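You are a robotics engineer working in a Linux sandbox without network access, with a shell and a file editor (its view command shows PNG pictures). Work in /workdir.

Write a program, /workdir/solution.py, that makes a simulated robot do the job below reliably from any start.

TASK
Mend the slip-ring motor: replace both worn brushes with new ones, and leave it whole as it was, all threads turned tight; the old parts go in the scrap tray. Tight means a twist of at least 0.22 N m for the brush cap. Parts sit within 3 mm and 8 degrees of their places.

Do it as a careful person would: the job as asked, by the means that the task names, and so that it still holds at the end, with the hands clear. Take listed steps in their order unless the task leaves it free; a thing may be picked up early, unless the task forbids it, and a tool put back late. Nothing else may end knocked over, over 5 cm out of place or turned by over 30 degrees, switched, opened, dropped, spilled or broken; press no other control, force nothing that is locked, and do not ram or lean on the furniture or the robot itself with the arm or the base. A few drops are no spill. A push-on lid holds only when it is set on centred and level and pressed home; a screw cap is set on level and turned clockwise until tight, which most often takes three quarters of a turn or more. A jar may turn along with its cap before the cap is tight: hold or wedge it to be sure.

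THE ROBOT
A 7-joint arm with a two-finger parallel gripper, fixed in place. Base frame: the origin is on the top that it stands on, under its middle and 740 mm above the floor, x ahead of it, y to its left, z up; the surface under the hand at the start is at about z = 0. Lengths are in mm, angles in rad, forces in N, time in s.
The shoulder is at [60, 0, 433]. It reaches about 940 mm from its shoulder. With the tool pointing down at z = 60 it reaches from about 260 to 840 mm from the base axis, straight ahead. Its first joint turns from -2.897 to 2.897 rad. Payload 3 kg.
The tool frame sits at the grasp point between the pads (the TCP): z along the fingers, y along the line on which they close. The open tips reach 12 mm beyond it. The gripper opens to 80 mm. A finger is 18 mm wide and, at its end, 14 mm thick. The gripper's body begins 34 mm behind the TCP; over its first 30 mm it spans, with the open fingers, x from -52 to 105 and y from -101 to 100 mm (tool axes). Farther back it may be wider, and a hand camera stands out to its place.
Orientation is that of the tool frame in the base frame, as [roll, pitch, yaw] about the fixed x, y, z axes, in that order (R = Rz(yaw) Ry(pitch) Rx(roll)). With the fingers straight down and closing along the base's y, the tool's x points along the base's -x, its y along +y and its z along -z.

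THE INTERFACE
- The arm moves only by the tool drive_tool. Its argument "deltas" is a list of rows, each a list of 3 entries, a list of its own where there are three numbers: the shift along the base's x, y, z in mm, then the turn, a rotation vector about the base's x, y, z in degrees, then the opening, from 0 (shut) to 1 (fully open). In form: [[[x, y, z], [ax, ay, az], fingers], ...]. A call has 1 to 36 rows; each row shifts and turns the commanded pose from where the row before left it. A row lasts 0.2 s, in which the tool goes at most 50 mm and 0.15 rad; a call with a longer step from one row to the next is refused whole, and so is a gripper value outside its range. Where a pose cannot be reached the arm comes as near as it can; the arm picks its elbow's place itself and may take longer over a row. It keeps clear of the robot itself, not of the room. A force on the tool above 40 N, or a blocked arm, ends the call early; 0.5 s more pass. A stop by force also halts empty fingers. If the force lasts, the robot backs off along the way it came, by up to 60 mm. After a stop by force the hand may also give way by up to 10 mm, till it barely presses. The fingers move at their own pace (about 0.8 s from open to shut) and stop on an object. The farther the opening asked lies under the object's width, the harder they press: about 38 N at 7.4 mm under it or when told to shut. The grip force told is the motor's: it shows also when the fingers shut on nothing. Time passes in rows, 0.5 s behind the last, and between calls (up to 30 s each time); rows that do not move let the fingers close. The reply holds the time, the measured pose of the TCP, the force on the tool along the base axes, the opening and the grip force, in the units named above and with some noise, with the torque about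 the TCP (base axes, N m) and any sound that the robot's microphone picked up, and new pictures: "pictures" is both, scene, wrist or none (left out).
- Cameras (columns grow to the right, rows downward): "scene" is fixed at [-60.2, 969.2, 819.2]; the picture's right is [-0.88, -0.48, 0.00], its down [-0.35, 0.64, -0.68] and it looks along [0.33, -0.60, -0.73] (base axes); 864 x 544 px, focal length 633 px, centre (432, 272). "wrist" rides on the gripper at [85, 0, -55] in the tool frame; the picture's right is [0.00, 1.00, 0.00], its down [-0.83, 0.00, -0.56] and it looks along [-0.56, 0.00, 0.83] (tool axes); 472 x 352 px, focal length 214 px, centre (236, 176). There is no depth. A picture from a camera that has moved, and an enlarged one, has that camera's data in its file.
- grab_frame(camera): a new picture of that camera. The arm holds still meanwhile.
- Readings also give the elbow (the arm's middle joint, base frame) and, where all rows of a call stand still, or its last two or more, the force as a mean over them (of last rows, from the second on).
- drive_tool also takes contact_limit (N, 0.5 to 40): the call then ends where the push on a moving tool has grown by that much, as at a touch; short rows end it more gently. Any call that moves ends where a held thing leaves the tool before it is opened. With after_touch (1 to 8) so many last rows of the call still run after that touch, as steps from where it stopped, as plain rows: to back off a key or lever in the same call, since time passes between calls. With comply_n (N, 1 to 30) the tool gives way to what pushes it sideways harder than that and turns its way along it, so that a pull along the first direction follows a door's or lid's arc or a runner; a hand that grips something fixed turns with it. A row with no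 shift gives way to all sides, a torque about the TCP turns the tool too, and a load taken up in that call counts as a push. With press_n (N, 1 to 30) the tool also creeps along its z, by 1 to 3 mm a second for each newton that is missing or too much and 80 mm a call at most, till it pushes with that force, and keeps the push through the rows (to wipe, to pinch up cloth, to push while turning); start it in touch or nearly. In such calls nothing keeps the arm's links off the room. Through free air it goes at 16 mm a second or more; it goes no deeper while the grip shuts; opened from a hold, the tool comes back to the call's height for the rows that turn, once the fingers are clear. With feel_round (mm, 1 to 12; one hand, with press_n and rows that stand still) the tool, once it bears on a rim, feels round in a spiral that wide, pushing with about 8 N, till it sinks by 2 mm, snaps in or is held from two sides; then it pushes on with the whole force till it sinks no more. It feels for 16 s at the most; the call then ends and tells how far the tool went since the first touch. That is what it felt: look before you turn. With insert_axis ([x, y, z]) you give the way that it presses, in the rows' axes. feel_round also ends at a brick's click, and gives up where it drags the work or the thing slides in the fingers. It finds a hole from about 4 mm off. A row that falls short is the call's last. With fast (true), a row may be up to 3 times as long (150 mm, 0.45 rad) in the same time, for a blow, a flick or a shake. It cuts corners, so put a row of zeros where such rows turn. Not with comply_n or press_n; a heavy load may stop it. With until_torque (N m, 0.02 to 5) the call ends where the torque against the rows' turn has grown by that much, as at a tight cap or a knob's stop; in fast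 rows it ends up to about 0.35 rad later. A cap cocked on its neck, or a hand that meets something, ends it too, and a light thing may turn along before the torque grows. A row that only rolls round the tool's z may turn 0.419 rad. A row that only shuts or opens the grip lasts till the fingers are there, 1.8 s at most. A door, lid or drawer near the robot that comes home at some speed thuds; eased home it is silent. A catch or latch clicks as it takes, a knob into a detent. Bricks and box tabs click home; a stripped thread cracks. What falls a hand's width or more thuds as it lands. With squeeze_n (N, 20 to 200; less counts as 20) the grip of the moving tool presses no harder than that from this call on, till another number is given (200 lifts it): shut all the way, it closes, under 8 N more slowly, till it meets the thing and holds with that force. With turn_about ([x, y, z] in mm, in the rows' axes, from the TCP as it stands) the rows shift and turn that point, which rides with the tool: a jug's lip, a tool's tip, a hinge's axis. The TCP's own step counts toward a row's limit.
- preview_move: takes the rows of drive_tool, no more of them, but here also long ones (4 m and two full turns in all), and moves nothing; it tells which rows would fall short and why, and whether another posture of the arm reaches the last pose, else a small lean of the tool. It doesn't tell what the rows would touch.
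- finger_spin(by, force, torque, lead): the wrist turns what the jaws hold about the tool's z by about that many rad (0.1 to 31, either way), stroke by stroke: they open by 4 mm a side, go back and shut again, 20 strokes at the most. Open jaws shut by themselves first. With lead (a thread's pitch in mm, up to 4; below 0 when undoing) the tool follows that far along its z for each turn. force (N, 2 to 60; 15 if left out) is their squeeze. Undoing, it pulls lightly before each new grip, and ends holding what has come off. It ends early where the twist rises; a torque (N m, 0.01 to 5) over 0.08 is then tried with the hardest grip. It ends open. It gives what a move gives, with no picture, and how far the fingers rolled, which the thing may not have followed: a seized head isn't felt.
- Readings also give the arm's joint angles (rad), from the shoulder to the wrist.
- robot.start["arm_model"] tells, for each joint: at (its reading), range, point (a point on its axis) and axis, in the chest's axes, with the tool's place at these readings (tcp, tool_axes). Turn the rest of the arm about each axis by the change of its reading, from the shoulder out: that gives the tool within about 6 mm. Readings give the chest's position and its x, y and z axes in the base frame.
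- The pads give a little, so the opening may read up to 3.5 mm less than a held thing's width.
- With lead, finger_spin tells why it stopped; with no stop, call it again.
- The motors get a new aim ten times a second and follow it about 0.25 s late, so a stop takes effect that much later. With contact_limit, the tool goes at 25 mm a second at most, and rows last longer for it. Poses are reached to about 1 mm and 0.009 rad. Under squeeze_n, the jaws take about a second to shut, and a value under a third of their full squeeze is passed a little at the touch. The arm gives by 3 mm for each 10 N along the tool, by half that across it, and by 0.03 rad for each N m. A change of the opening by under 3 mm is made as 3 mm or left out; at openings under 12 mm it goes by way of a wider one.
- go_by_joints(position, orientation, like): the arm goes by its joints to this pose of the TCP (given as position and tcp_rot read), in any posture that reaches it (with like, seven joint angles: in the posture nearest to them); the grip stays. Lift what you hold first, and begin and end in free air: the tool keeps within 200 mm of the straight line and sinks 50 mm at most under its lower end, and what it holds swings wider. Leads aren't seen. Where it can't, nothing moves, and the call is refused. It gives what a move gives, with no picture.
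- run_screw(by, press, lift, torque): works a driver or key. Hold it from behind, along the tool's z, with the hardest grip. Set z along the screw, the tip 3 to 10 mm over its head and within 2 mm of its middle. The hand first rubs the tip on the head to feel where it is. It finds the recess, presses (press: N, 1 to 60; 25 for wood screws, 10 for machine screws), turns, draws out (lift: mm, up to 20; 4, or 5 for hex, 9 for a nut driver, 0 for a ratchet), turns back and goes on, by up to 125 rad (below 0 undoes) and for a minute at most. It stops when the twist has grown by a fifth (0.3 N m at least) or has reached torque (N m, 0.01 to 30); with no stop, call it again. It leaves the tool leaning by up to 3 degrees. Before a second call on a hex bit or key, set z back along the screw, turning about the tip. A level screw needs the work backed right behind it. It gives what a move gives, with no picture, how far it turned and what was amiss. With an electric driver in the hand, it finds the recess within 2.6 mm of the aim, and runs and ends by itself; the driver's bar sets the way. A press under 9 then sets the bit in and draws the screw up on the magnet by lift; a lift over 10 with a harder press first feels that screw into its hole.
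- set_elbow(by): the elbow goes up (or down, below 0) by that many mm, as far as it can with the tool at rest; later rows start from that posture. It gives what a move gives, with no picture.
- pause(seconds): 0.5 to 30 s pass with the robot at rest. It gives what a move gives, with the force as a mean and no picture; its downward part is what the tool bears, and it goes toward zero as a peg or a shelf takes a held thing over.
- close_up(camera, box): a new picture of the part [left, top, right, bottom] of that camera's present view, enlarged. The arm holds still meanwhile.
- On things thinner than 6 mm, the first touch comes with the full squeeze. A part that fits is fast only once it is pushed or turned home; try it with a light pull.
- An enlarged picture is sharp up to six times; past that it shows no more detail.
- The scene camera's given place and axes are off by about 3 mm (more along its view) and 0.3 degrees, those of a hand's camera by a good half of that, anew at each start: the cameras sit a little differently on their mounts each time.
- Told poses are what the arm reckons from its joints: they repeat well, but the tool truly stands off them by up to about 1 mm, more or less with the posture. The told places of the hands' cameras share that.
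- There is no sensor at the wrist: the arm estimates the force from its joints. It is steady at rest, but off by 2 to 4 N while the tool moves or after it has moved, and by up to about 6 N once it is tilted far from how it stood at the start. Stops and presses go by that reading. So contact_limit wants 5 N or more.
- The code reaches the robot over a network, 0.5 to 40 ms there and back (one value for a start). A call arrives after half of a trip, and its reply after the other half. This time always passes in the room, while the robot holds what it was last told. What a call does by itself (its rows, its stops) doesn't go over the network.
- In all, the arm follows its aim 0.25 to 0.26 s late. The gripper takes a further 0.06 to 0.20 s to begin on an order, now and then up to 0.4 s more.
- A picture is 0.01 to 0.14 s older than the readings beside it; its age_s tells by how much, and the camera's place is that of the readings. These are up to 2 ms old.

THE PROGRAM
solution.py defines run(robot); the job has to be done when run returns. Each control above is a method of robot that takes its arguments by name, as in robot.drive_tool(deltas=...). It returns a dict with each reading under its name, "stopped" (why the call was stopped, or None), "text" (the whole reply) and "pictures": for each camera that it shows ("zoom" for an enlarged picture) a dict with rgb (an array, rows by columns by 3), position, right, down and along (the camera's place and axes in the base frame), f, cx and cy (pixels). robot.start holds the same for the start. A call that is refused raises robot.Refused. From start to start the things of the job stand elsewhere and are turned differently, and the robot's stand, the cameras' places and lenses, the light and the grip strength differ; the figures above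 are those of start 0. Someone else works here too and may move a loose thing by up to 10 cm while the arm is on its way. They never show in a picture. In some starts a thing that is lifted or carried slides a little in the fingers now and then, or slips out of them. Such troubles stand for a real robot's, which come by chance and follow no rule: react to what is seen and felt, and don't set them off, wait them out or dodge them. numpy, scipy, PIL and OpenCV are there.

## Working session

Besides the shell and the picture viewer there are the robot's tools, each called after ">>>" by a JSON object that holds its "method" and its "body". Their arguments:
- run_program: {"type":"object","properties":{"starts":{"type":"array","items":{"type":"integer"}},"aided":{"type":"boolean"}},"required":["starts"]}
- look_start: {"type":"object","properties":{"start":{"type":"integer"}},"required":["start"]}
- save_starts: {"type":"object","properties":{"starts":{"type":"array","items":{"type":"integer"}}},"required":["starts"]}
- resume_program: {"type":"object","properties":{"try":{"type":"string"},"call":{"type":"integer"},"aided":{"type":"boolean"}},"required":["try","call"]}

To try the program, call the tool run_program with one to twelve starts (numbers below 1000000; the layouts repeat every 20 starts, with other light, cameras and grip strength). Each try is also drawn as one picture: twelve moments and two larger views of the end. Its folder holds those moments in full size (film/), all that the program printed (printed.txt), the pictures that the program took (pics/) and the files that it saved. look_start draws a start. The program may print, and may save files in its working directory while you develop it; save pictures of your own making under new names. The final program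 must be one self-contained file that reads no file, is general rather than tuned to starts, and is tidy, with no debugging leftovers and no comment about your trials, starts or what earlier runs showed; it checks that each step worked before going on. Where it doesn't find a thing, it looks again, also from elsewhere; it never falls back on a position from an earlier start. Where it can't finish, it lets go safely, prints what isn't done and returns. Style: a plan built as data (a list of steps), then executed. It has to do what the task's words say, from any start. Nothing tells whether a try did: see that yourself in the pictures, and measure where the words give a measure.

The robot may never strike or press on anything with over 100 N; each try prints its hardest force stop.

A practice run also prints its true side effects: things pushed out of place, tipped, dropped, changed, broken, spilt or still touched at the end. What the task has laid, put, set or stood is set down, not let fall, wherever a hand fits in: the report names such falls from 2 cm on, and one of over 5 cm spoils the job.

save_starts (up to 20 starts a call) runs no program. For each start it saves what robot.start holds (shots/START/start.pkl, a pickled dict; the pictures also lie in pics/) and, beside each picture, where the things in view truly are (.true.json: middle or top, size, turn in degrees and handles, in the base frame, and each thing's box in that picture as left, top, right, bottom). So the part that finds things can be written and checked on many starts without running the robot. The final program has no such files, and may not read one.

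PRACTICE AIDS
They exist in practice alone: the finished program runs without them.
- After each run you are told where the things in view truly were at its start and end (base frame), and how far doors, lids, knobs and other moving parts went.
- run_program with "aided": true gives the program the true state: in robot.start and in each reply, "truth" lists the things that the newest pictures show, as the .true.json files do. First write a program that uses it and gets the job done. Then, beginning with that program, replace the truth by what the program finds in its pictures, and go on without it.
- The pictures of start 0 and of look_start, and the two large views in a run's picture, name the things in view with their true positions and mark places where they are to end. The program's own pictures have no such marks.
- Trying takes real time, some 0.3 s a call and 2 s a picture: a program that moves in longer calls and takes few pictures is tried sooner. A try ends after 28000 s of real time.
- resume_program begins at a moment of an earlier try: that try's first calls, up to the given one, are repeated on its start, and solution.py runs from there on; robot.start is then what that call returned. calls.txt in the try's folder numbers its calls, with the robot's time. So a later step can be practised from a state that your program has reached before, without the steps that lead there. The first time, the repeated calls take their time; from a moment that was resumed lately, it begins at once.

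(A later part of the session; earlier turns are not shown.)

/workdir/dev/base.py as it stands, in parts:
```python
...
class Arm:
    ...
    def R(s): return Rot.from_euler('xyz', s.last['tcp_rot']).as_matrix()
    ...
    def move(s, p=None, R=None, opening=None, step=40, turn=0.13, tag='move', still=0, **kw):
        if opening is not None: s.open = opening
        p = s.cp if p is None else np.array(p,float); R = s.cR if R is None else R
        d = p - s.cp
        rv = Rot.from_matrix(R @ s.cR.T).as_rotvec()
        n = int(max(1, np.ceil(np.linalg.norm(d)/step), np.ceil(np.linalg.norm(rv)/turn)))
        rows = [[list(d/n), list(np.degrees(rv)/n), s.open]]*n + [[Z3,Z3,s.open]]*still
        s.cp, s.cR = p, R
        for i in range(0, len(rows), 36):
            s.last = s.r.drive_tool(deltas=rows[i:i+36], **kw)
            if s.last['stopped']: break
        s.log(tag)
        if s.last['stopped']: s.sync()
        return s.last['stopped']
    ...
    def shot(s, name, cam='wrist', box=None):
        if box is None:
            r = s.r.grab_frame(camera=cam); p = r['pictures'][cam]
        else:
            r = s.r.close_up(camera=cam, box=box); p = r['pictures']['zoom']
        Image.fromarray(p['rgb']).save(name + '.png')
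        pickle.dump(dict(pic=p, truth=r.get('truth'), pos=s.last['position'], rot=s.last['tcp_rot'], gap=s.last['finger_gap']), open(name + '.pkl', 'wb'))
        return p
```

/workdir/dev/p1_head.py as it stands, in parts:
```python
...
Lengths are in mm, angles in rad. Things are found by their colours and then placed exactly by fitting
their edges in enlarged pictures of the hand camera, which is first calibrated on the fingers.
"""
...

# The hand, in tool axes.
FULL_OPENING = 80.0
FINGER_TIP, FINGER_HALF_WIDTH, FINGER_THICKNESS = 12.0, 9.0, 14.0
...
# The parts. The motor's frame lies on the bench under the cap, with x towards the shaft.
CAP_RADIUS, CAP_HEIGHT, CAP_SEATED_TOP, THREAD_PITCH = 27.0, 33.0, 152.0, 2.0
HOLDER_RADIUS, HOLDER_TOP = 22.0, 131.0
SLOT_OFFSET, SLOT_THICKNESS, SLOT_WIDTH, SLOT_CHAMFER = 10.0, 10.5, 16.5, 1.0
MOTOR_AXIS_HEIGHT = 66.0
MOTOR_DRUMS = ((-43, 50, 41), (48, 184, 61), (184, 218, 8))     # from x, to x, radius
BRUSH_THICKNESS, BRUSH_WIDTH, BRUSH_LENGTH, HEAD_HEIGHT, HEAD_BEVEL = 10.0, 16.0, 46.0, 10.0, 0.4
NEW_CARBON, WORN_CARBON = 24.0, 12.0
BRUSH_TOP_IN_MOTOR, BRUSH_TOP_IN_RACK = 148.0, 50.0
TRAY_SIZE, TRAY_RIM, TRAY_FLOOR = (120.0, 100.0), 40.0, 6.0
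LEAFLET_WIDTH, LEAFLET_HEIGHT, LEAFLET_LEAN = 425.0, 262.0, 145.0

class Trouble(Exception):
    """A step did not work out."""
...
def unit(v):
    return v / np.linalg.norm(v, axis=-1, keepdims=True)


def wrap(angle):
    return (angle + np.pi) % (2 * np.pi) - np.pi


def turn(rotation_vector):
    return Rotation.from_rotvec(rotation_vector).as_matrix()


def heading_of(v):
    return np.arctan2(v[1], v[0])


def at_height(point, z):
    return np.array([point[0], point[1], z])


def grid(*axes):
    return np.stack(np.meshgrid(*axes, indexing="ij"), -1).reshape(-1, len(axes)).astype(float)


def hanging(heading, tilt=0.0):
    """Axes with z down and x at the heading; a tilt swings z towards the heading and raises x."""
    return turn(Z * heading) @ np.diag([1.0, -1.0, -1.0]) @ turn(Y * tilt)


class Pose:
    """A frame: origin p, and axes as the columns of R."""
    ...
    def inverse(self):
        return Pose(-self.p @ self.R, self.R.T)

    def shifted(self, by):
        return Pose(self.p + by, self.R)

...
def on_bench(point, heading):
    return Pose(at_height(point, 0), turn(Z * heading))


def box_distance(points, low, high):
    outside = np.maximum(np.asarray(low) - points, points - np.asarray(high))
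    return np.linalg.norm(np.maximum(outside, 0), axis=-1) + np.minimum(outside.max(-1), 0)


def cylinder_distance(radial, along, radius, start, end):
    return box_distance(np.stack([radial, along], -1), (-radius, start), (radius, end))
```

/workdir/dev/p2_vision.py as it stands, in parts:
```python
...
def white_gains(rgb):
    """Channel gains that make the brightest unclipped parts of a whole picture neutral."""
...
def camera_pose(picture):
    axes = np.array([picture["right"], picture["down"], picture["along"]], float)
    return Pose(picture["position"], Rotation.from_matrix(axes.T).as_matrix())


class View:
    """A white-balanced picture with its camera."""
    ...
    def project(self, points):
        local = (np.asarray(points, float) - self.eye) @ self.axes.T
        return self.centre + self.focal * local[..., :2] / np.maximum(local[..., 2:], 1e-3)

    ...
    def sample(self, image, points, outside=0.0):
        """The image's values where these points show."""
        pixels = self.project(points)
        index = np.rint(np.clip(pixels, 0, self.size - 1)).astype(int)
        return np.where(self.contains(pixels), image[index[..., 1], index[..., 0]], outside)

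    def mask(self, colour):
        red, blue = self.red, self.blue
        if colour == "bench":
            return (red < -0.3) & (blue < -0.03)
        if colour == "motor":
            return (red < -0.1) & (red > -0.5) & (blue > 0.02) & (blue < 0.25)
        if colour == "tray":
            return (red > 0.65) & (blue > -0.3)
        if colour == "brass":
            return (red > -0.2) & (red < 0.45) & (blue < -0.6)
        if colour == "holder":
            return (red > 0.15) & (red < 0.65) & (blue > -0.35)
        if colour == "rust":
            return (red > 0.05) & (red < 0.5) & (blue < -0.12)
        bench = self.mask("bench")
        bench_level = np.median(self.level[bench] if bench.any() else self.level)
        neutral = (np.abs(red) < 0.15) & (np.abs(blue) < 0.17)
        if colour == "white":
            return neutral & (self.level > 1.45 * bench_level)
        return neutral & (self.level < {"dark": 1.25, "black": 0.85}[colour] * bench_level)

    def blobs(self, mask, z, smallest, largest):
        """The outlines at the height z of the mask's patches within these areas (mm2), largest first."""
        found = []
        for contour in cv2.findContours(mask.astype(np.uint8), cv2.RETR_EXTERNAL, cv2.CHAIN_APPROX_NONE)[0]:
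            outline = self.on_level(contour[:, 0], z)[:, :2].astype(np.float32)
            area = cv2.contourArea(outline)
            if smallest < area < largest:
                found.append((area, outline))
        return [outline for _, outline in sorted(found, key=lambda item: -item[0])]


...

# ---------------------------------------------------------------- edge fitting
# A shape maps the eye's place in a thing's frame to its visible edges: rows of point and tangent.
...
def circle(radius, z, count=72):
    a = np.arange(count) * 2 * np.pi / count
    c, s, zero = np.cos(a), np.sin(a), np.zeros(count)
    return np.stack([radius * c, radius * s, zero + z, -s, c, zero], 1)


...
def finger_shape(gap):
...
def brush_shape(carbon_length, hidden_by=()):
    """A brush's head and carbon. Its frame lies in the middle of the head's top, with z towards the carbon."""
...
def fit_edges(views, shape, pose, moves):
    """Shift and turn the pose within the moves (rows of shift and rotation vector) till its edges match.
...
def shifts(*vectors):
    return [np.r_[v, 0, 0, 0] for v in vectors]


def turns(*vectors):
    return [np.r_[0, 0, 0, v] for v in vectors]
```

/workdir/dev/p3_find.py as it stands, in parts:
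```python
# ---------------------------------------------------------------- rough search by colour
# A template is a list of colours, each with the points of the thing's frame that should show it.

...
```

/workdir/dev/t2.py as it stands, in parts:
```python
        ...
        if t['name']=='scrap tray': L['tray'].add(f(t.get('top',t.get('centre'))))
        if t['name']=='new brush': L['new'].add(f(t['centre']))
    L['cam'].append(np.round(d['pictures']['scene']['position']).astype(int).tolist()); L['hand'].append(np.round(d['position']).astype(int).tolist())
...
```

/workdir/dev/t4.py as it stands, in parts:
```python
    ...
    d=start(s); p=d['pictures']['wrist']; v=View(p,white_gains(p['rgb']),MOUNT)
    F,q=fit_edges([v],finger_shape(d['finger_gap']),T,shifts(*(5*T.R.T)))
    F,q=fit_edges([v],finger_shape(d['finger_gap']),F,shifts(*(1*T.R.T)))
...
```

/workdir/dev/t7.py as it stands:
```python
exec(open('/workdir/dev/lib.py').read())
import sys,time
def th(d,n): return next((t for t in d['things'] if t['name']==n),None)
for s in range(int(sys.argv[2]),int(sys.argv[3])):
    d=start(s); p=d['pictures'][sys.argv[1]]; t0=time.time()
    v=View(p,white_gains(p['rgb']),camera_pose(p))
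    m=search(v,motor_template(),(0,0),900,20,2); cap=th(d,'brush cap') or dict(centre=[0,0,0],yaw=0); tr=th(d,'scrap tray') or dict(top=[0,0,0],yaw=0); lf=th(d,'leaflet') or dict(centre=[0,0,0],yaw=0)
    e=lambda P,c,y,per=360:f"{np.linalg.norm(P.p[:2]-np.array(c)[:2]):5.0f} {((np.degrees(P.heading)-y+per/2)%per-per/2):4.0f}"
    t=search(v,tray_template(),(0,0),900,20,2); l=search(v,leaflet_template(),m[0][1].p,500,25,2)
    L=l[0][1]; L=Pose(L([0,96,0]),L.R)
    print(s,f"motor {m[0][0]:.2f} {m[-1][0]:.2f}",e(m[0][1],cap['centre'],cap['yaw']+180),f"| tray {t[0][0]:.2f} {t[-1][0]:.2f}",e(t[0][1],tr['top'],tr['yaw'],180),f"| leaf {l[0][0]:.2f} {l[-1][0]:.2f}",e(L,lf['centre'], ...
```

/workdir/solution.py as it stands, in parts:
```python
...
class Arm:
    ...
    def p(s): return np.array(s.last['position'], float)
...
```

```bash
cd /workdir; python3 - <<'EOF'
s=open('dev/p1_head.py').read()
s=s.replace("HOLDER_RADIUS, HOLDER_TOP = 22.0, 131.0","HOLDER_RADIUS, HOLDER_TOP, THREAD_START = 22.0, 130.0, 126.0")
s=s.replace("CAP_RADIUS, CAP_HEIGHT, CAP_SEATED_TOP, THREAD_PITCH","CAP_RADIUS, CAP_HEIGHT, CAP_SEATED_TOP, THREAD_PITCH")
s=s.replace("# The hand, in tool axes.\n","""# The arm.
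SHOULDER_AHEAD, UPRIGHT_REACH, STAND_RADIUS, STAND_HEIGHT = 60.0, 745.0, 250.0, 110.0
ROLL_RANGE = (-3.35, 1.8)                   # of the last joint, with a margin

# The hand, in tool axes.
CAMERA_PLACE, CAMERA_AIM = (85.0, 0.0, -55.0), (0.0, 0.0, 70.0)
""")
open('dev/p1_head.py','w').write(s)
s=open('dev/p3_find.py').read()
a=s.index('# A template is'); 
s=s[:a]+'''# A template lists colours, each with the points of the thing's frame that should show it and the share of
# them that is enough.

def outline(low, high, z, spacing):
    points = grid(*[np.linspace(a, b, int((b - a) / spacing) + 2) for a, b in zip(low, high)], [z])
    return points[(np.isclose(points[:, :2], low) | np.isclose(points[:, :2], high)).any(1)]


def motor_template():
    shell = [(x, (radius - 2) * np.cos(a), MOTOR_AXIS_HEIGHT + (radius - 2) * np.sin(a))
             for start, end, radius in MOTOR_DRUMS[:2] for x in np.linspace(start + 4, end - 4, 4)
             for a in np.radians([0, 45, 90, 135, 180, 225, 315]) if abs(x) > 30 or np.sin(a) < 0.5]
    cap = np.vstack([circle(CAP_RADIUS - 3, CAP_SEATED_TOP - depth, 8)[:, :3] for depth in (2, 28)])
    return [("motor", np.array(shell), 1), ("black", cap, 1), ("bench", outline((-100, -120), (250, 120), 0, 40), 0.45)]


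def leaflet_template():
    """The leaflet's frame lies in the middle of its front edge, with y towards its back."""
    slope = np.hypot(LEAFLET_LEAN, LEAFLET_HEIGHT)
    face = np.array([X, [0, LEAFLET_LEAN / slope, LEAFLET_HEIGHT / slope], 0 * Z])
    inner, outer = (outline((-LEAFLET_WIDTH / 2 - margin, -margin), (LEAFLET_WIDTH / 2 + margin, slope + margin), 0, 35)
                    for margin in (-7, 9))
    middle = grid(np.linspace(-0.4, 0.4, 9) * LEAFLET_WIDTH, np.linspace(0.1, 0.7, 6) * slope, [0])
    return [("white", inner @ face, 1), ("bench", outer[outer[:, 1] < 0.6 * slope] @ face, 1),
            ("print", middle @ face, 0.15), ("white", middle @ face, 0.4)]


def tray_template():
    half = np.array(TRAY_SIZE) / 2
    rims = [outline(margin - half, half - margin, z, 15) for z, margin in ((TRAY_RIM - 1, 2), (2, 5))]
    return [("tray", np.vstack(rims), 1)]


def cap_template():
    solid = np.vstack([circle(radius, z, 10)[:, :3] for radius, z in ((12, 31), (25, 31), (25, 2))])
    return [("black", solid, 1), ("not black", circle(CAP_RADIUS + 22, CAP_HEIGHT / 2, 16)[:, :3], 0.8)]


def standing_brush_template(head_colour):
    head = grid([-3.5, 0, 3.5], [-6.5, 0, 6.5], BRUSH_TOP_IN_RACK - np.array([1, 8]))
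    return [(head_colour, head, 1), ("not " + head_colour, circle(22, BRUSH_TOP_IN_RACK, 12)[:, :3], 0.7)]


def search(view, template, around, reach, step, count=1):
    """The best places of a template within reach of a point: a list of score (0 to 1) and pose."""
    images = [view.mask(colour).astype(np.float32) for colour, _, _ in template]

    def scores(trials):
        cos, sin = np.cos(trials[:, 2:]), np.sin(trials[:, 2:])
        total = 1.0
        for image, (_, points, enough) in zip(images, template):
            x, y, z = points.T
            placed = np.stack([trials[:, :1] + cos * x - sin * y, trials[:, 1:2] + sin * x + cos * y, 0 * cos + z], -1)
            total = total * np.minimum(view.sample(image, placed, 0.3 * enough).mean(1) / enough, 1)
        return total ** (1 / len(images))

    steps = np.array([step, step, np.pi / 8])
    offsets = np.arange(-reach, reach + 1, step)
    places = grid(offsets + around[0], offsets + around[1], [0])
    places = places[view.sample(ndimage.maximum_filter(images[0], 61), places + Z * template[0][1][:, 2].mean()) > 0]
    if not len(places):
        return [(0.0, on_bench(around, 0))]
    trials = (places[:, None] + grid([0], [0], np.arange(-np.pi, np.pi, steps[2]))).reshape(-1, 3)
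    rough = np.concatenate([scores(part) for part in np.array_split(trials, len(trials) // 5000 + 1)])
    nearby = grid(*[np.linspace(-1, 1, 7)] * 3) * steps
    found = []
    for _ in range(12 * count):
        best = trials[rough.argmax()]
        rough[(np.abs(trials - best) < 2.1 * steps).all(1)] = 0
        for scale in (1, 0.6, 0.3, 0.15):
            fine = scores(best + scale * nearby)
            best = best + scale * nearby[fine > fine.max() - 0.005].mean(0)
        found.append((fine.max(), on_bench(best, best[2])))
    distinct = []
    for score, pose in sorted(found, key=lambda item: -item[0]):
        if all(np.linalg.norm(pose.p - other.p) > 4 * step for _, other in distinct):
            distinct.append((score, pose))
    return distinct[:count]
'''
open('dev/p3_find.py','w').write(s)
s=open('dev/p2_vision.py').read()
s=s.replace('''        red, blue = self.red, self.blue
        if colour == "bench":''','''        red, blue = self.red, self.blue
        if colour.startswith("not "):
            return ~self.mask(colour[4:])
        if colour == "print":
            return self.mask("motor") | self.mask("black")
        if colour == "bench":''')
a=s.index('    def blobs'); b=s.index('# ---------------------------------------------------------------- edge fitting')
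s=s[:a].rstrip()+'\n\n\n'+s[b:]
open('dev/p2_vision.py','w').write(s)
EOF
cat > dev/p4_arm.py <<'EOF'


# ---------------------------------------------------------------- the arm

def lean_and_heading(pose):
    """A hanging frame as the rotation vector that leans it from upright, and its heading before that."""
    axis = np.cross(-Z, pose.R[:, 2])
    lean = axis / (np.linalg.norm(axis) + 1e-12) * np.arctan2(np.linalg.norm(axis), -pose.R[2, 2])
    return lean, heading_of(turn(-lean) @ pose.R[:, 0])


def outward(point):
    """The level way from the shoulder to a point."""
    return at_height(point, 0) - SHOULDER_AHEAD * unit(at_height(point, 0))


def within_reach(point, heading):
    """The tool at a point, upright or leaning out as far as it needs to get there."""
    way = outward(point)
    lean = np.radians(np.clip((np.linalg.norm(way) + SHOULDER_AHEAD - UPRIGHT_REACH) / 3, 0, 30))
    return Pose(point, turn(lean * np.cross(unit(way), Z)) @ hanging(heading))


def roll_at(pose):
    """About where the last joint stands with the tool at this pose."""
    middle = np.mean(ROLL_RANGE)
    return middle + wrap(np.pi + heading_of(pose.p) - lean_and_heading(pose)[1] - middle)


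def way_between(start, end, step):
    """Poses from start to end, no more than a row apart, that roll the way round that the last joint allows."""
    (lean, heading), (end_lean, _) = lean_and_heading(start), lean_and_heading(end)
    swing = wrap(heading_of(end.p) - heading_of(start.p)) + roll_at(start) - roll_at(end)
    angle = abs(swing) + np.linalg.norm(end_lean - lean)
    count = int(max(np.linalg.norm(end.p - start.p) / step, angle / 0.14)) + 1
    return [Pose(start.p + t * (end.p - start.p), turn(lean + t * (end_lean - lean)) @ hanging(heading + t * swing))
            for t in np.arange(1, count + 1) / count]


def hand_points():
    """Points on the gripper's body, the hand camera and the wrist."""
    return np.vstack([grid([-35, 35], np.linspace(-101, 101, 9), [-34, -64, -100]),
                      grid([-52], [-35, 0, 35], [-45, -64, -100]),
                      grid([70, 105], [-25, 25], [-34, -75]),
                      *[circle(60, z, 8)[:, :3] for z in (-130, -170, -210)]])


def finger_points(gap):
    offsets = gap / 2 + np.array([0, FINGER_THICKNESS])
    return np.vstack([grid([-FINGER_HALF_WIDTH, FINGER_HALF_WIDTH], np.r_[offsets, -offsets], [FINGER_TIP, -6]),
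                      grid([-12, 12], [-offsets[1] - 14, offsets[1] + 14], [-22])])


class Slipped(Trouble):
    """What the hand held has left it."""


class Arm:
    """Moves the tool, works the fingers and takes pictures."""

    def __init__(self, robot):
        self.robot, self.reply = robot, robot.start
        self.opening = FULL_OPENING
        self.held_width = None
        self.gains = {camera: white_gains(picture["rgb"]) for camera, picture in robot.start["pictures"].items()}
        along = unit(np.subtract(CAMERA_AIM, CAMERA_PLACE))
        self.mount = Pose(CAMERA_PLACE, np.array([Y, np.cross(along, Y), along]).T)

    @property
    def pose(self):
        return Pose(self.reply["position"], Rotation.from_euler("xyz", self.reply["tcp_rot"]).as_matrix())

    @property
    def gap(self):
        return self.reply["finger_gap"]

    def call(self, control, **arguments):
        """Use a control and tell why it stopped, if it did."""
        reply = getattr(self.robot, control)(**arguments)
        self.reply = {**self.reply, **reply}
        return reply["stopped"] or ""

    def move(self, *targets, step=40.0, rest=0, **options):
        """Go through the targets. Returns whether a touch ended the move."""
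        here, rows = self.pose, []
        for target in targets:
            for pose in way_between(here, target, step):
                rotation = Rotation.from_matrix(pose.R @ here.R.T).as_rotvec(degrees=True)
                rows.append([(pose.p - here.p).tolist(), rotation.tolist(), self.opening / FULL_OPENING])
                here = pose
        rows += [[[0, 0, 0], [0, 0, 0], self.opening / FULL_OPENING]] * rest
        for first in range(0, len(rows), 36):
            stopped = self.call("drive_tool", deltas=rows[first:first + 36], **options)
            if self.held_width and ("left the tool" in stopped or abs(self.gap - self.held_width) > 5):
                self.held_width = None
                raise Slipped("the part slipped out of the fingers")
            if "as much as was asked" in stopped:
                return True
            if stopped:
                raise Trouble(stopped)
        if np.linalg.norm(self.pose.p - here.p) > 8:
            raise Trouble("the arm does not reach its aim")
        return False

    def settle(self, target, tolerance=0.3):
        """Go to a pose close by and correct what the arm falls short of it, judged at the TCP and a part's tip."""
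        probes = [0 * Z, BRUSH_LENGTH * Z, 10 * X]
        for _ in range(5):
            self.move(target, step=15, rest=1)
            if np.linalg.norm(self.pose(probes) - target(probes), axis=1).max() < tolerance:
                break

    def feel(self, target, force=6.0):
        """Go slowly till the target or a touch. Returns whether it was a touch."""
        return self.move(target, step=3.0, contact_limit=force)

    def open(self, gap):
        self.opening, self.held_width = min(gap, FULL_OPENING), None
        self.move(rest=3)

    def grip(self, width, force=40.0):
        self.opening = 0.0
        self.move(rest=3, squeeze_n=force)
        if not -4 < self.gap - width < 2.5:
            raise Trouble(f"the fingers shut to {self.gap:.0f} mm on a part of {width:.0f} mm")
        self.held_width = self.gap

    def view(self, picture, camera):
        return View(picture, self.gains[camera], self.pose @ self.mount if camera == "wrist" else camera_pose(picture))

    def look(self, camera="wrist"):
        self.call("grab_frame", camera=camera)
        return self.view(self.reply["pictures"][camera], camera)

    def look_at(self, points, margin=8):
        """An enlarged picture by the hand camera that takes in these points."""
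        whole = self.view(self.robot.start["pictures"]["wrist"], "wrist")
        pixels = np.clip(whole.project(points), 0, whole.size)
        size = whole.size * np.clip(((np.ptp(pixels, axis=0) + 2 * margin) / whole.size).max(), 1 / 6, 1)
        corner = np.clip((pixels.min(0) + pixels.max(0) - size) / 2, 0, whole.size - size)
        self.call("close_up", camera="wrist", box=np.rint(np.r_[corner, corner + size]).astype(int).tolist())
        return self.view(self.reply["pictures"]["zoom"], "wrist")

    def calibrate(self):
        """Shift the hand camera's place till the fingers show where they are."""
        shape = finger_shape(self.gap)
        points = shape(None)[:, :3]
        for reach in (5.0, 1.0, 1.0):
            tool = self.pose
            if reach > 1:
                views = [self.view(self.robot.start["pictures"]["wrist"], "wrist")]
            else:
                views = [self.look_at(tool(points[side * points[:, 1] > 0]), 20) for side in (-1, 1)]
            fingers, share = fit_edges(views, shape, tool, shifts(*(reach * tool.R.T)))
            self.mount = self.mount.shifted(-tool.inverse()(fingers.p))
            if reach == 1 and share > 0.7:
                return
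        raise Trouble("the fingers are not seen clearly")
EOF
python3 dev/t7.py scene 0 100 > /tmp/o.txt; head -10 /tmp/o.txt; echo; awk '$5>25||$6>10||$6<-10||$11>25||$12>10||$12<-10||$3<0.7' /tmp/o.txt; awk '$16<25' /tmp/o.txt | wc -l;  awk '$16>25 && $16<560' /tmp/o.txt | head -20
```

```text
0 motor 0.87 0.70     4    4 | tray 1.00 1.00     2   -0 | leaf 0.83 0.80     6   -0 1.4s
1 motor 0.84 0.55    15    3 | tray 1.00 1.00     4   -1 | leaf 0.96 0.88   753 -109 1.2s
2 motor 0.90 0.65     6   10 | tray 1.00 1.00     5   -1 | leaf 0.96 0.87   813  -96 1.1s
3 motor 0.87 0.60     1   10 | tray 1.00 1.00     1   -0 | leaf 0.95 0.86   676  -86 1.3s
4 motor 0.91 0.66    10    6 | tray 1.00 1.00    13   -0 | leaf 0.83 0.80    23    4 1.4s
5 motor 0.85 0.60    12    4 | tray 1.00 1.00     5   -0 | leaf 0.96 0.87     1    0 1.3s
6 motor 0.90 0.65     2    8 | tray 1.00 1.00     8   -0 | leaf 0.93 0.87    10   -1 1.4s
7 motor 0.85 0.54     5    7 | tray 0.98 0.98     4    0 | leaf 0.96 0.82     7   -1 1.4s
8 motor 0.85 0.67    13    2 | tray 1.00 1.00     6   -0 | leaf 0.96 0.84   766 -111 1.3s
9 motor 0.82 0.51     7    5 | tray 0.75 0.42    12    1 | leaf 0.87 0.86   706 -120 1.2s

18 motor 0.87 0.67     5   15 | tray 1.00 1.00     4   -0 | leaf 0.85 0.83     9   -1 1.3s
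20 motor 0.88 0.73     9   16 | tray 0.95 0.95     7    1 | leaf 0.83 0.79   670  -91 1.4s
25 motor 0.93 0.63     5   12 | tray 1.00 1.00     6    0 | leaf 0.92 0.87    15    1 1.4s
27 motor 0.89 0.69    12   14 | tray 1.00 1.00    11   -4 | leaf 0.86 0.79    13   -2 1.3s
32 motor 0.90 0.63     5   13 | tray 1.00 1.00     5    0 | leaf 0.94 0.82     9    1 1.2s
33 motor 0.90 0.60     6   16 | tray 0.93 0.93     3   -1 | leaf 0.85 0.83    90    3 1.2s
39 motor 0.72 0.52     5   26 | tray 0.97 0.97     9    1 | leaf 0.94 0.88   678 -162 1.1s
40 motor 0.86 0.70     2   16 | tray 0.97 0.97     3    2 | leaf 0.87 0.83     5    1 1.1s
41 motor 0.47 0.44   599  -32 | tray 0.85 0.49     7    0 | leaf 0.79 0.76   112   78 1.2s
53 motor 0.89 0.56     2    5 | tray 0.67 0.57   355  -45 | leaf 0.90 0.83   800  -30 1.3s
56 motor 0.92 0.70    10   13 | tray 1.00 1.00    11    1 | leaf 0.82 0.80    13   -1 1.5s
58 motor 0.85 0.59    10   11 | tray 0.93 0.93     5   -1 | leaf 0.85 0.84   239   -1 1.5s
59 motor 0.90 0.69     4  -19 | tray 1.00 1.00     7   -1 | leaf 0.81 0.79    96  -40 1.4s
60 motor 0.89 0.65    48   21 | tray 1.00 1.00     8    1 | leaf 0.80 0.79   578 -164 1.4s
63 motor 0.81 0.56     7   19 | tray 0.95 0.95     2   -2 | leaf 0.96 0.85   684  -87 1.3s
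65 motor 0.78 0.47     0  -24 | tray 0.65 0.65    55   -4 | leaf 0.94 0.87   670  -84 1.3s
72 motor 0.91 0.61    23   22 | tray 1.00 1.00    11    0 | leaf 0.86 0.77   790 -102 1.5s
79 motor 0.84 0.61    12   16 | tray 1.00 1.00     8    0 | leaf 0.95 0.87     1   -0 1.4s
85 motor 0.87 0.62    12   11 | tray 1.00 1.00    14    0 | leaf 0.94 0.87    14    1 1.4s
88 motor 0.87 0.77    10   12 | tray 1.00 1.00     6   -0 | leaf 0.84 0.82   203    0 1.5s
94 motor 0.53 0.22     3   13 | tray 0.78 0.78     9   -1 | leaf 0.76 0.75   683  -83 1.1s
95 motor 0.90 0.65     5   14 | tray 1.00 1.00    13   -2 | leaf 0.86 0.79   621  -92 1.2s
99 motor 0.89 0.66    23   13 | tray 1.00 1.00    20   -1 | leaf 0.87 0.82   674 -162 1.4s
100
```

```bash
cd /workdir; python3 - <<'EOF'
s=open('dev/p4_arm.py').read()
a=s.index('def way_between'); b=s.index('def hand_points')
s=s[:a]+'''def way_between(start, end, step, roll):
    """Poses from start to end, a row apart at most, and where the last joint then stands if it began at roll."""
    (lean, heading), (end_lean, end_heading) = lean_and_heading(start), lean_and_heading(end)
    swing, sweep = wrap(end_heading - heading), wrap(heading_of(end.p) - heading_of(start.p))
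    if abs(swing) + abs(sweep) > 0.3:
        swing += 2 * np.pi * np.round((roll + sweep - swing - np.mean(ROLL_RANGE)) / (2 * np.pi))
    angle = abs(swing) + np.linalg.norm(end_lean - lean)
    count = int(max(np.linalg.norm(end.p - start.p) / step, angle / 0.14)) + 1
    poses = [Pose(start.p + t * (end.p - start.p), turn(lean + t * (end_lean - lean)) @ hanging(heading + t * swing))
             for t in np.arange(1, count + 1) / count]
    return poses, roll + sweep - swing


'''+s[b:]
s=s.replace("grid([-35, 35], np.linspace","grid([-35, 0, 35], np.linspace")
s=s.replace('''        here, rows = self.pose, []
        for target in targets:
            for pose in way_between(here, target, step):
''','''        here, roll, rows = self.pose, self.roll, []
        for target in targets:
            poses, roll = way_between(here, target, step, roll)
            for pose in poses:
''')
s=s.replace('''    def call(self, control''','''    @property
    def roll(self):
        return self.reply["joint angles"][6]

    def call(self, control''')
a=s.index('    def settle'); b=s.index('    def feel')
s=s[:a]+'''    def sink_onto(self, target, heights, tip=0.0, tolerance=0.25):
        """Come down over a target in stages, each of which makes up for what the arm has fallen short."""
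        probes = [tip * Z, tip * Z + 10 * X]
        for height in [*heights, *np.linspace(heights[-1], heights[-1] - 0.8, 5)[1:]]:
            self.move(target.shifted(height * Z), step=8, rest=1)
            miss = np.linalg.norm((self.pose(probes) - target(probes))[:, :2], axis=1).max()
            if height <= heights[-1] and miss < tolerance:
                break

'''+s[b:]
open('dev/p4_arm.py','w').write(s)
EOF
cat > dev/p5_job.py <<'EOF'


# ---------------------------------------------------------------- the bench and getting about on it

class Bench:
    """What is known of the things on the bench, and moves and looks that keep clear of them."""

    def __init__(self, arm):
        self.arm = arm
        self.motor = self.leaflet = self.tray = None
        self.overviews = []

    def distance(self, points):
        """How far the nearest of these points is from the bench and the large things on it."""
        gaps = [points[:, 2], cylinder_distance(np.hypot(*points.T[:2]), points[:, 2], STAND_RADIUS, 0, STAND_HEIGHT)]
        if self.motor:
            x, y, z = (local := self.motor.inverse()(points)).T
            gaps += [cylinder_distance(np.hypot(y, z - MOTOR_AXIS_HEIGHT), x, radius, start, end)
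                     for start, end, radius in MOTOR_DRUMS]
            gaps += [cylinder_distance(np.hypot(x, y), z, CAP_RADIUS, MOTOR_AXIS_HEIGHT, CAP_SEATED_TOP),
                     box_distance(local, *MOTOR_FEET)]
        if self.leaflet:
            local = self.leaflet.inverse()(points)
            block = box_distance(local, (-LEAFLET_WIDTH / 2, 0, 0), (LEAFLET_WIDTH / 2, LEAFLET_DEPTH, LEAFLET_HEIGHT))
            gaps.append(np.maximum(block, local @ unit(np.array([0, -LEAFLET_HEIGHT, LEAFLET_LEAN]))))
        if self.tray:
            half = np.array(TRAY_SIZE) / 2
            gaps.append(box_distance(self.tray.inverse()(points), np.r_[-half, 0], np.r_[half, TRAY_RIM]))
        return np.min(gaps)

    def easiest(self, poses, enough=25.0):
        """Of these tool poses, one that the last joint allows and that has room for the hand, with little turning."""
        def cost(pose):
            roll, room = roll_at(pose), self.distance(pose(hand_points()))
            beyond = max(ROLL_RANGE[0] - roll, roll - ROLL_RANGE[1], 0)
            return 100 * beyond + max(enough - room, 0) + abs(roll - self.arm.roll)
        best = min(poses, key=cost)
        if self.distance(best(hand_points())) < 4:
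            raise Trouble("there is no room for the hand")
        return best

    def travel(self, target):
        """Go up as far as needed, across, and down to the target."""
        arm, start = self.arm, self.arm.pose
        load = grid([-CAP_RADIUS, CAP_RADIUS], [0], [BRUSH_LENGTH + 5] if arm.held_width else [])
        body = np.vstack([hand_points(), finger_points(arm.gap), load])
        lowest = max(start.p[2], target.p[2])
        for height in np.arange(lowest, max(lowest, LEAFLET_HEIGHT + 80) + 15, 15):
            over = [Pose(at_height(pose.p, height), pose.R) for pose in (start, target)]
            swept = np.vstack([pose(body) for pose in way_between(*over, 25, arm.roll)[0]])
            if self.distance(swept) > 15 and swept[:, 2].min() > BRUSH_TOP_IN_RACK + 15:
                break
        arm.move(*over, target, rest=1)

    def hover(self, point, headings=None, back=0.0):
        """Bring the tool over a point, or so far back from it that the camera looks nearly straight down on it."""
        poses = []
        for heading in np.arange(12) * np.pi / 6 if headings is None else headings:
            pose = within_reach(point - back * turn(Z * heading)[:, 0], heading)
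            body = np.vstack([hand_points(), finger_points(self.arm.gap)])
            while self.distance(pose(body)) < 15:
                pose = pose.shifted(10 * Z)
            poses.append(pose)
        low = min(pose.p[2] for pose in poses)
        self.travel(self.easiest([pose for pose in poses if pose.p[2] < low + 40], enough=15))

    def overlook(self, point):
        """Look out over a point from high up, with the camera on the robot's side."""
        way = unit(at_height(point, 0))
        place = way * np.clip(point @ way - 130, 340, 480) + 420 * Z
        self.arm.move(Pose(place, hanging(heading_of(-way))), rest=1)
        return self.arm.look()

    def find(self, name, template, near, step, good):
        """Look for a thing from over its last known place, then where the scene camera suggests, then round about."""
        def places():
            yield near
            for _, pose in search(self.arm.look("scene"), template, self.motor.p, 600, step, count=2):
                yield pose.p
            for angle in np.arange(6) * np.pi / 3:
                yield self.motor(turn(Z * angle) @ X * 280 + 70 * X)

        for place in places():
            if STAND_RADIUS < np.hypot(*place[:2]) < 900 and (not self.leaflet or self.leaflet.inverse()(place)[1] < 100):
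                self.hover(at_height(place, 200))
                score, pose = search(self.arm.look(), template, place, 240, step)[0]
                if score > good:
                    return pose
        raise Trouble(f"the {name} is not found")

    def free_place(self):
        """A spot of bare bench in easy reach, as wide as the hand and near the motor."""
        axis = np.arange(-800, 801, 10)
        points = grid(axis, axis, [0])
        bare = np.any([view.sample(view.mask("bench"), points) for view in self.overviews], 0)
        bare = ndimage.median_filter(bare.reshape(len(axis), -1), 3)
        room = 10 * ndimage.distance_transform_edt(np.pad(bare, 1))[1:-1, 1:-1].ravel()
        reach = np.hypot(*points.T[:2])
        worth = np.minimum(room, 140) - 0.1 * np.linalg.norm(points - self.motor.p, axis=1)
        best = np.where((reach > 340) & (reach < 650), worth, -np.inf).argmax()
        if room[best] < 60:
            raise Trouble("there is no free place on the bench")
        return points[best]


# ---------------------------------------------------------------- the job

def upright(reach, height=0.0, heading=0.0):
    """The moves of a thing that stays upright."""
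    return shifts(reach * X, reach * Y, height * Z) + turns(heading * Z)


def extent(pose, radius, *heights):
    return pose(np.vstack([circle(radius, z, 8)[:, :3] for z in heights]))


class Job:
    def __init__(self, robot):
        self.arm = Arm(robot)
        self.bench = Bench(self.arm)
        self.holder = self.cap_place = None
        self.scrapped = 0

    @property
    def across_slots(self):
        """The hand's heading for work on the holder: closing across the slots, the camera away from the motor."""
        return self.bench.motor.heading + np.pi

    def measure(self, name, shape, guess, moves, points, good=0.5):
        """Place a thing exactly in an enlarged picture of these points."""
        view = self.arm.look_at(points)
        pose, share = fit_edges([view], shape, guess, moves)
        if share < good:
            raise Trouble(f"the {name} is not seen clearly")
        return pose

    def survey(self):
        arm, bench = self.arm, self.bench
        arm.calibrate()
        template = motor_template()
        scene = arm.view(arm.robot.start["pictures"]["scene"], "scene")
        for _ in range(3):
            view = bench.overlook(search(scene, template, 0 * Z, 900, 20)[0][1].p)
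            bench.overviews += [scene, view]
            score, motor = search(view, template, 0 * Z, 900, 15)[0]
            if score > 0.75:
                break
            scene = arm.look("scene")
        else:
            raise Trouble("the motor is not found")
        bench.motor = motor
        score, leaflet = search(view, leaflet_template(), motor.p, 450, 20)[0]
        bench.leaflet = leaflet if score > 0.7 else None
        bench.tray = max((search(view, tray_template(), motor.p, 700, 20)[0] for view in bench.overviews),
                         key=lambda found: found[0])[1]

    def see_cap(self, top, headings=None, reach=10.0):
        """The cap's place, with its top about there."""
        self.bench.hover(top + 45 * Z, headings, back=55)
        guess = Pose(top, hanging(0))
        return self.measure("cap", cap_shape, guess, upright(reach, 3), extent(guess, CAP_RADIUS + reach, 0, CAP_HEIGHT))

    def grip_cap(self, cap, headings):
        arm = self.arm
        grasp = self.bench.easiest([Pose(cap(CAP_GRIP_DEPTH * Z), hanging(heading)) for heading in headings])
        arm.open(FULL_OPENING)
        self.bench.travel(grasp.shifted(45 * Z))
        arm.sink_onto(grasp, (36, 30), tolerance=0.5)
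        if arm.feel(grasp):
            raise Trouble("the fingers do not pass the cap")
        arm.grip(2 * CAP_RADIUS)

    def take_cap_off(self):
        arm, bench = self.arm, self.bench
        cap = self.see_cap(bench.motor(CAP_SEATED_TOP * Z), [self.across_slots])
        bench.motor = on_bench(cap.p, bench.motor.heading)
        self.grip_cap(cap, [self.across_slots])
        stopped = arm.call("finger_spin", by=-24, force=30, torque=1.0, lead=-THREAD_PITCH)
        if "come off" not in stopped:
            raise Trouble("the cap does not come off")
        if arm.feel(arm.pose.shifted(10 * Z), 9):
            raise Trouble("the cap still holds")
        arm.move(arm.pose.shifted(35 * Z), step=15)
        self.cap_place = bench.free_place()
        spot = at_height(self.cap_place, CAP_HEIGHT - CAP_GRIP_DEPTH)
        down = bench.easiest([Pose(spot, hanging(heading)) for heading in np.arange(12) * np.pi / 6], enough=40)
        bench.travel(down.shifted(35 * Z))
        if not arm.feel(down.shifted(-8 * Z)):
            raise Trouble("the cap does not reach the bench")
        arm.open(FULL_OPENING)
        arm.move(arm.pose.shifted(60 * Z), step=20)

    def see_holder(self):
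        bench = self.bench
        guess = bench.motor.shifted(HOLDER_TOP * Z)
        bench.hover(guess.p + 55 * Z, [self.across_slots], back=60)
        moves = upright(3, 2, 0.05 if self.holder else 0.3)
        self.holder = self.measure("holder", holder_shape, guess, moves, extent(guess, CAP_RADIUS, 0, 18), good=0.35)
        bench.motor = on_bench(self.holder.p, self.holder.heading)

    def mouth(self, slot):
        """The top of a slot, as a hanging frame."""
        return Pose(self.holder(slot * X), hanging(self.across_slots))

    def grip_brush(self, brush):
        """Take an upright brush by its head."""
        arm = self.arm
        grasp = within_reach(brush(BRUSH_GRIP_DEPTH * Z), brush.heading)
        arm.open(BRUSH_WIDTH + 14)
        self.bench.travel(grasp.shifted(32 * Z))
        arm.sink_onto(grasp, (24, 19), tolerance=0.4)
        if arm.feel(grasp):
            raise Trouble("the fingers do not pass the brush")
        arm.grip(BRUSH_WIDTH)
        held = arm.pose.inverse() @ brush
        if arm.feel(arm.pose.shifted(32 * Z), 15):
            raise Trouble("the brush sticks")
        return held

    def scrap_brush(self, slot):
        arm, bench = self.arm, self.bench
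        self.see_holder()
        self.grip_brush(self.mouth(slot).shifted((BRUSH_TOP_IN_MOTOR - HOLDER_TOP) * Z))
        bench.tray = bench.find("scrap tray", tray_template(), bench.tray.p, 12, 0.85)
        side = np.sign(bench.tray.R[:, 0] @ bench.tray.p) * (1 if self.scrapped == 0 else -1)
        spot = bench.tray([18 * side, 0, TRAY_FLOOR + BRUSH_LENGTH - BRUSH_GRIP_DEPTH])
        down = bench.easiest([within_reach(spot, heading) for heading in np.arange(12) * np.pi / 6], enough=30)
        bench.travel(down.shifted(55 * Z))
        arm.move(down.shifted(25 * Z), step=10)
        if not arm.feel(down.shifted(-12 * Z)):
            raise Trouble("the brush does not reach the tray's floor")
        arm.open(BRUSH_WIDTH + 8)
        self.scrapped += 1
        arm.move(arm.pose.shifted(50 * Z), step=15)

    def see_new_brush(self):
        """The outermost new brush that still stands in its rack."""
        arm, bench = self.arm, self.bench
        template = standing_brush_template("brass")
        near = search(bench.overviews[-1], template, bench.motor.p, 400, 6)[0][1].p
        bench.find("new brush", template, near, 5, 0.7)
        seen = [pose for score, pose in search(arm.look(), template, near, 100, 4, count=2) if score > 0.7]
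        rough = max(seen, key=lambda pose: np.linalg.norm(pose.p - bench.motor.p))
        top = at_height(rough.p, BRUSH_TOP_IN_RACK)
        heading = bench.easiest([within_reach(top, rough.heading + k * np.pi) for k in (0, 1)]).heading
        bench.hover(top + 35 * Z, [heading], back=25)
        guess = Pose(top, hanging(heading))
        shape = brush_shape(NEW_CARBON, [((-30, -30, 34), (30, 30, 50))])
        return self.measure("new brush", shape, guess, upright(6, 1.5, 0.4), extent(guess, 16, 0, 34))

    def fit_brush(self, slot):
        arm, bench = self.arm, self.bench
        if slot > 0:
            self.see_holder()
        held = self.grip_brush(self.see_new_brush())
        shape = brush_shape(NEW_CARBON)
        for _ in range(4):
            bench.travel(self.mouth(slot).shifted((BRUSH_LENGTH + 22) * Z) @ held.inverse())
            arm.move(self.mouth(slot).shifted((BRUSH_LENGTH + 13) * Z) @ held.inverse(), step=8, rest=2)
            tool = arm.pose
            view = arm.look_at(np.vstack([extent(self.holder, HOLDER_RADIUS, 0), extent(tool @ held, 10, 0, BRUSH_LENGTH)]))
            x, y, z = tool.R.T
            brush, share = fit_edges([view], shape, tool @ held, shifts(4 * x, y, 8 * z) + turns(0.01 * x, 0.15 * y, 0.02 * z))
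            held = tool.inverse() @ brush
            self.holder, seen = fit_edges([view], holder_shape, self.holder, upright(1.5, 1, 0.01))
            on_mouth = self.mouth(slot).shifted(BRUSH_LENGTH * Z) @ held.inverse()
            arm.sink_onto(on_mouth, (9, 5, 2.5), tip=BRUSH_LENGTH)
            seated = on_mouth.shifted((BRUSH_TOP_IN_MOTOR - HOLDER_TOP - BRUSH_LENGTH) * Z)
            arm.feel(seated.shifted(-3 * Z), 7)
            if arm.pose.p[2] < seated.p[2] + 2.5:
                break
        else:
            raise Trouble("the brush does not enter its slot")
        arm.open(BRUSH_WIDTH + 14)
        arm.move(arm.pose.shifted(40 * Z), step=15)

    def screw_cap_on(self):
        arm, bench = self.arm, self.bench
        rough = bench.find("cap", cap_template(), self.cap_place, 8, 0.8)
        cap = self.see_cap(at_height(rough.p, CAP_HEIGHT))
        self.grip_cap(cap, arm.pose.heading + np.arange(12) * np.pi / 6)
        held = arm.pose.inverse() @ Pose(cap.p, hanging(arm.pose.heading))
        arm.move(arm.pose.shifted(30 * Z), step=15)
        start = Pose(at_height(self.holder.p, self.holder.p[2] - HOLDER_TOP + THREAD_START + CAP_HEIGHT), hanging(self.across_slots))
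        bench.travel(start.shifted(45 * Z) @ held.inverse())
        tool = arm.pose
        x, y, z = tool.R.T
        cap = self.measure("cap", cap_shape, tool @ held, shifts(4 * x, y, 8 * z) + turns(0.1 * y), extent(tool @ held, CAP_RADIUS, 0, CAP_HEIGHT), good=0.3)
        held = tool.inverse() @ cap
        on_thread = start @ held.inverse()
        arm.sink_onto(on_thread, (36, 30), tip=22, tolerance=0.4)
        arm.feel(on_thread.shifted(9 * Z))
        arm.sink_onto(on_thread, (7,), tip=22, tolerance=0.4)
        arm.feel(on_thread.shifted(-4 * Z))
        if abs(arm.pose.p[2] - on_thread.p[2]) > 3:
            raise Trouble("the cap does not sit on its thread")
        arm.held_width = None
        stopped = arm.call("finger_spin", by=25, force=10, torque=0.35, lead=THREAD_PITCH)
        if "torque" not in stopped:
            raise Trouble("the cap does not come tight")
        arm.open(FULL_OPENING)
        arm.move(arm.pose.shifted(50 * Z), step=15)
        self.see_cap(bench.motor(CAP_SEATED_TOP * Z), [self.across_slots], reach=3)


PLAN = [
    ("survey the bench", Job.survey),
    ("take the cap off", Job.take_cap_off),
    ("scrap the first worn brush", Job.scrap_brush, -SLOT_OFFSET),
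    ("scrap the second worn brush", Job.scrap_brush, SLOT_OFFSET),
    ("fit the first new brush", Job.fit_brush, SLOT_OFFSET),
    ("fit the second new brush", Job.fit_brush, -SLOT_OFFSET),
    ("screw the cap on", Job.screw_cap_on),
]


def run(robot):
    job = Job(robot)
    for name, step, *arguments in PLAN:
        try:
            step(job, *arguments)
        except Trouble as trouble:
            print(f"Not done: {name}: {trouble}")
            return
    print("Done.")
EOF
python3 - <<'EOF'
s=open('/workdir/dev/p1_head.py').read()
s=s.replace("LEAFLET_WIDTH, LEAFLET_HEIGHT, LEAFLET_LEAN = 425.0, 262.0, 145.0","LEAFLET_WIDTH, LEAFLET_HEIGHT, LEAFLET_LEAN, LEAFLET_DEPTH = 425.0, 262.0, 145.0, 195.0\nCAP_GRIP_DEPTH, BRUSH_GRIP_DEPTH = 11.0, 3.0     # of the TCP under a part's top")
s=s.replace("BRUSH_THICKNESS, BRUSH_WIDTH,","MOTOR_FEET = (58, -78, 0), (165, 78, 20)\nBRUSH_THICKNESS, BRUSH_WIDTH,")
open('/workdir/dev/p1_head.py','w').write(s)
EOF
cat > dev/wrap.py <<'EOF'


# ================================================================ development wrapper
import pickle as _pk, traceback as _tb, sys as _sys, time as _time
np.set_printoptions(precision=2, suppress=True, linewidth=200)
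_log = open('log.txt', 'w'); _S = dict(n=0, arm=None, brief=[])
def L(*a): print(*a, file=_log, flush=True)
def _where():
    f = _sys._getframe(2); names = []
    while f:
        if f.f_code.co_name[0] not in '_<' and f.f_code.co_name not in ('run', 'move', 'call'): names.append(f.f_code.co_name)
        if f.f_code.co_name == 'run': break
        f = f.f_back
    return '/'.join(names[::-1])
_call = Arm.call
def _dcall(self, control, **kw):
    _S['arm'] = self; before = self.pose; _S['calls'] = _S.get('calls', 0) + 1
    try: st = _call(self, control, **kw)
    except Exception as e:
        L('REFUSED', control, e); raise
    r = self.reply
    if control in ('grab_frame', 'close_up'):
        L(f"#{_S['calls']} {r['clock']:6.1f} {_where()} {control} {kw} -> v{_S['n']+1}"); return st
    err = ''
    if control == 'drive_tool':
        aim = before.p + np.sum([d[0] for d in kw['deltas']], 0); err = f"n{len(kw['deltas'])} e{self.pose.p - aim}"
    l, h = lean_and_heading(self.pose)
    snd = [x for x in r['text'].split('\n') if 'sound' in x or 'heard' in x]
    L(f"#{_S['calls']} {r['clock']:6.1f} {_where()} p{self.pose.p} h{np.degrees(h):.1f} l{np.degrees(l[:2])} {err} F{r['contact_force']} M{r['moment'][2]} g{r['finger_gap']}/{r['grip_force']} q{np.array(r['joint angles'])[[0,2,6]]}", (r['fingers rolled'], r['strokes']) if control == 'finger_spin' else '', st[:90], *snd)
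    if snd: _S['brief'].append(f"{r['clock']:.0f}s {_where()} {snd}")
    return st
Arm.call = _dcall
_view = Arm.view
def _dview(self, picture, camera):
    v = _view(self, picture, camera)
    if _sys._getframe(1).f_code.co_name == 'look_at' and picture is self.robot.start['pictures']['wrist']: return v
    _S['n'] += 1; v.n = _S['n']
    ok, png = cv2.imencode('.png', picture['rgb'])
    _pk.dump(dict(png=png, pic={k: x for k, x in picture.items() if k != 'rgb'}, gains=self.gains[camera], eye=v.eye, axes=v.axes, tool=(self.pose.p, self.pose.R), gap=self.gap, truth=self.reply.get('truth'), where=_where(), camera=camera), open(f"v{v.n}.pkl", 'wb'))
    return v
Arm.view = _dview
def _truth(p):
    t = [(np.linalg.norm(np.array(x.get('centre', x.get('top')))[:2] - p[:2]), i, x) for i, x in enumerate(_S['arm'].reply.get('truth') or [])] if _S['arm'] else []
    if not t: return ''
    x = min(t)[2]; return f"| {x['name']} {x.get('centre', x.get('top'))} yaw {x.get('yaw')} tilt {x.get('tilt')}"
_fit = fit_edges
def fit_edges(views, shape, pose, moves):
    t0 = _time.process_time(); F, q = _fit(views, shape, pose, moves); T = _S['arm'].pose if _S['arm'] else F; G = T.inverse() @ F
    _pk.dump(dict(guess=(pose.p, pose.R), fit=(F.p, F.R), moves=np.array(moves), q=q), open(f"f{views[0].n}_{shape.__qualname__.split('.')[0]}.pkl", 'wb'))
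    L(f"   FIT {shape.__qualname__.split('.')[0]} v{views[0].n} q{q:.2f} p{F.p} h{np.degrees(F.heading):.1f} moved{F.p - pose.p} {np.degrees(Rotation.from_matrix(F.R @ pose.R.T).as_rotvec())}", f"in tool {G.p} {np.degrees(Rotation.from_matrix(G.R).as_rotvec())}" if np.linalg.norm(G.p) < 25 else '', _truth(F.p), f"{_time.process_time()-t0:.1f}s")
    return F, q
_search = search
def search(view, template, *a, **k):
    t0 = _time.process_time(); out = _search(view, template, *a, **k)
    for s, F in out: L(f"   SEARCH {template[0][0]} v{view.n} s{s:.2f} p{F.p[:2]} h{np.degrees(F.heading):.1f}", _truth(F.p), f"{_time.process_time()-t0:.1f}s")
    return out
_init = Trouble.__init__
def _dinit(self, *a):
    _init(self, *a); L('TROUBLE', _where(), a); _S['brief'].append(f"{_S['arm'].reply['clock'] if _S['arm'] else 0:.0f}s #{_S.get('calls')} {_where()}: {a[0][:70]}")
Trouble.__init__ = _dinit
_run = run
def run(robot):
    try: _run(robot)
    except Exception: L(_tb.format_exc()); print(_tb.format_exc()[-600:])
    print(*_S['brief'], sep='\n')
EOF
cat > dev/build.sh <<'EOF'
#!/bin/bash
cd /workdir; cat dev/p[0-9]_*.py > solution.py
for f in "$@"; do cat dev/$f.py >> solution.py; done
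python3 -c "import ast;ast.parse(open('/workdir/solution.py').read())"; python3 -m pyflakes solution.py 2>/dev/null | head
EOF
chmod +x dev/build.sh; dev/build.sh wrap; cd /tmp && python3 -c "import sys; sys.path.insert(0,'/workdir'); import solution"; python3 --version
```

```text
Python 3.13.15
```

>>> {"method": "run_program", "body": {"starts": [2], "aided": true}}

```text
start 2: the program ran to its end; ended at 81 s after 13 calls; force stops 0; side effects: none; picture: runs/016_start2/film.png
truly, at the start (base frame, mm): new brush middle [370.0, 232.0, 27.0], turned -90.0 degrees; new brush middle [370.0, 188.0, 27.0], turned -90.0 degrees; brush cap middle [360.0, 380.0, 135.0], turned -90.0 degrees; scrap tray top [330.0, 710.0, 6.0], turned -90.0 degrees
truly, at the end (base frame, mm): new brush middle [370.0, 232.0, 27.0], turned -90.0 degrees; brush cap middle [360.0, 380.0, 140.0], turned 91.0 degrees; scrap tray top [330.0, 710.0, 6.0], turned -90.0 degrees; leaflet middle [610.0, 528.0, 133.0], turned -97.0 degrees; scrap tray middle [330.0, 710.0, 20.0], turned -90.0 degrees
Not done: take the cap off: the cap does not come off
81s #13 take_cap_off: the cap does not come off
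```

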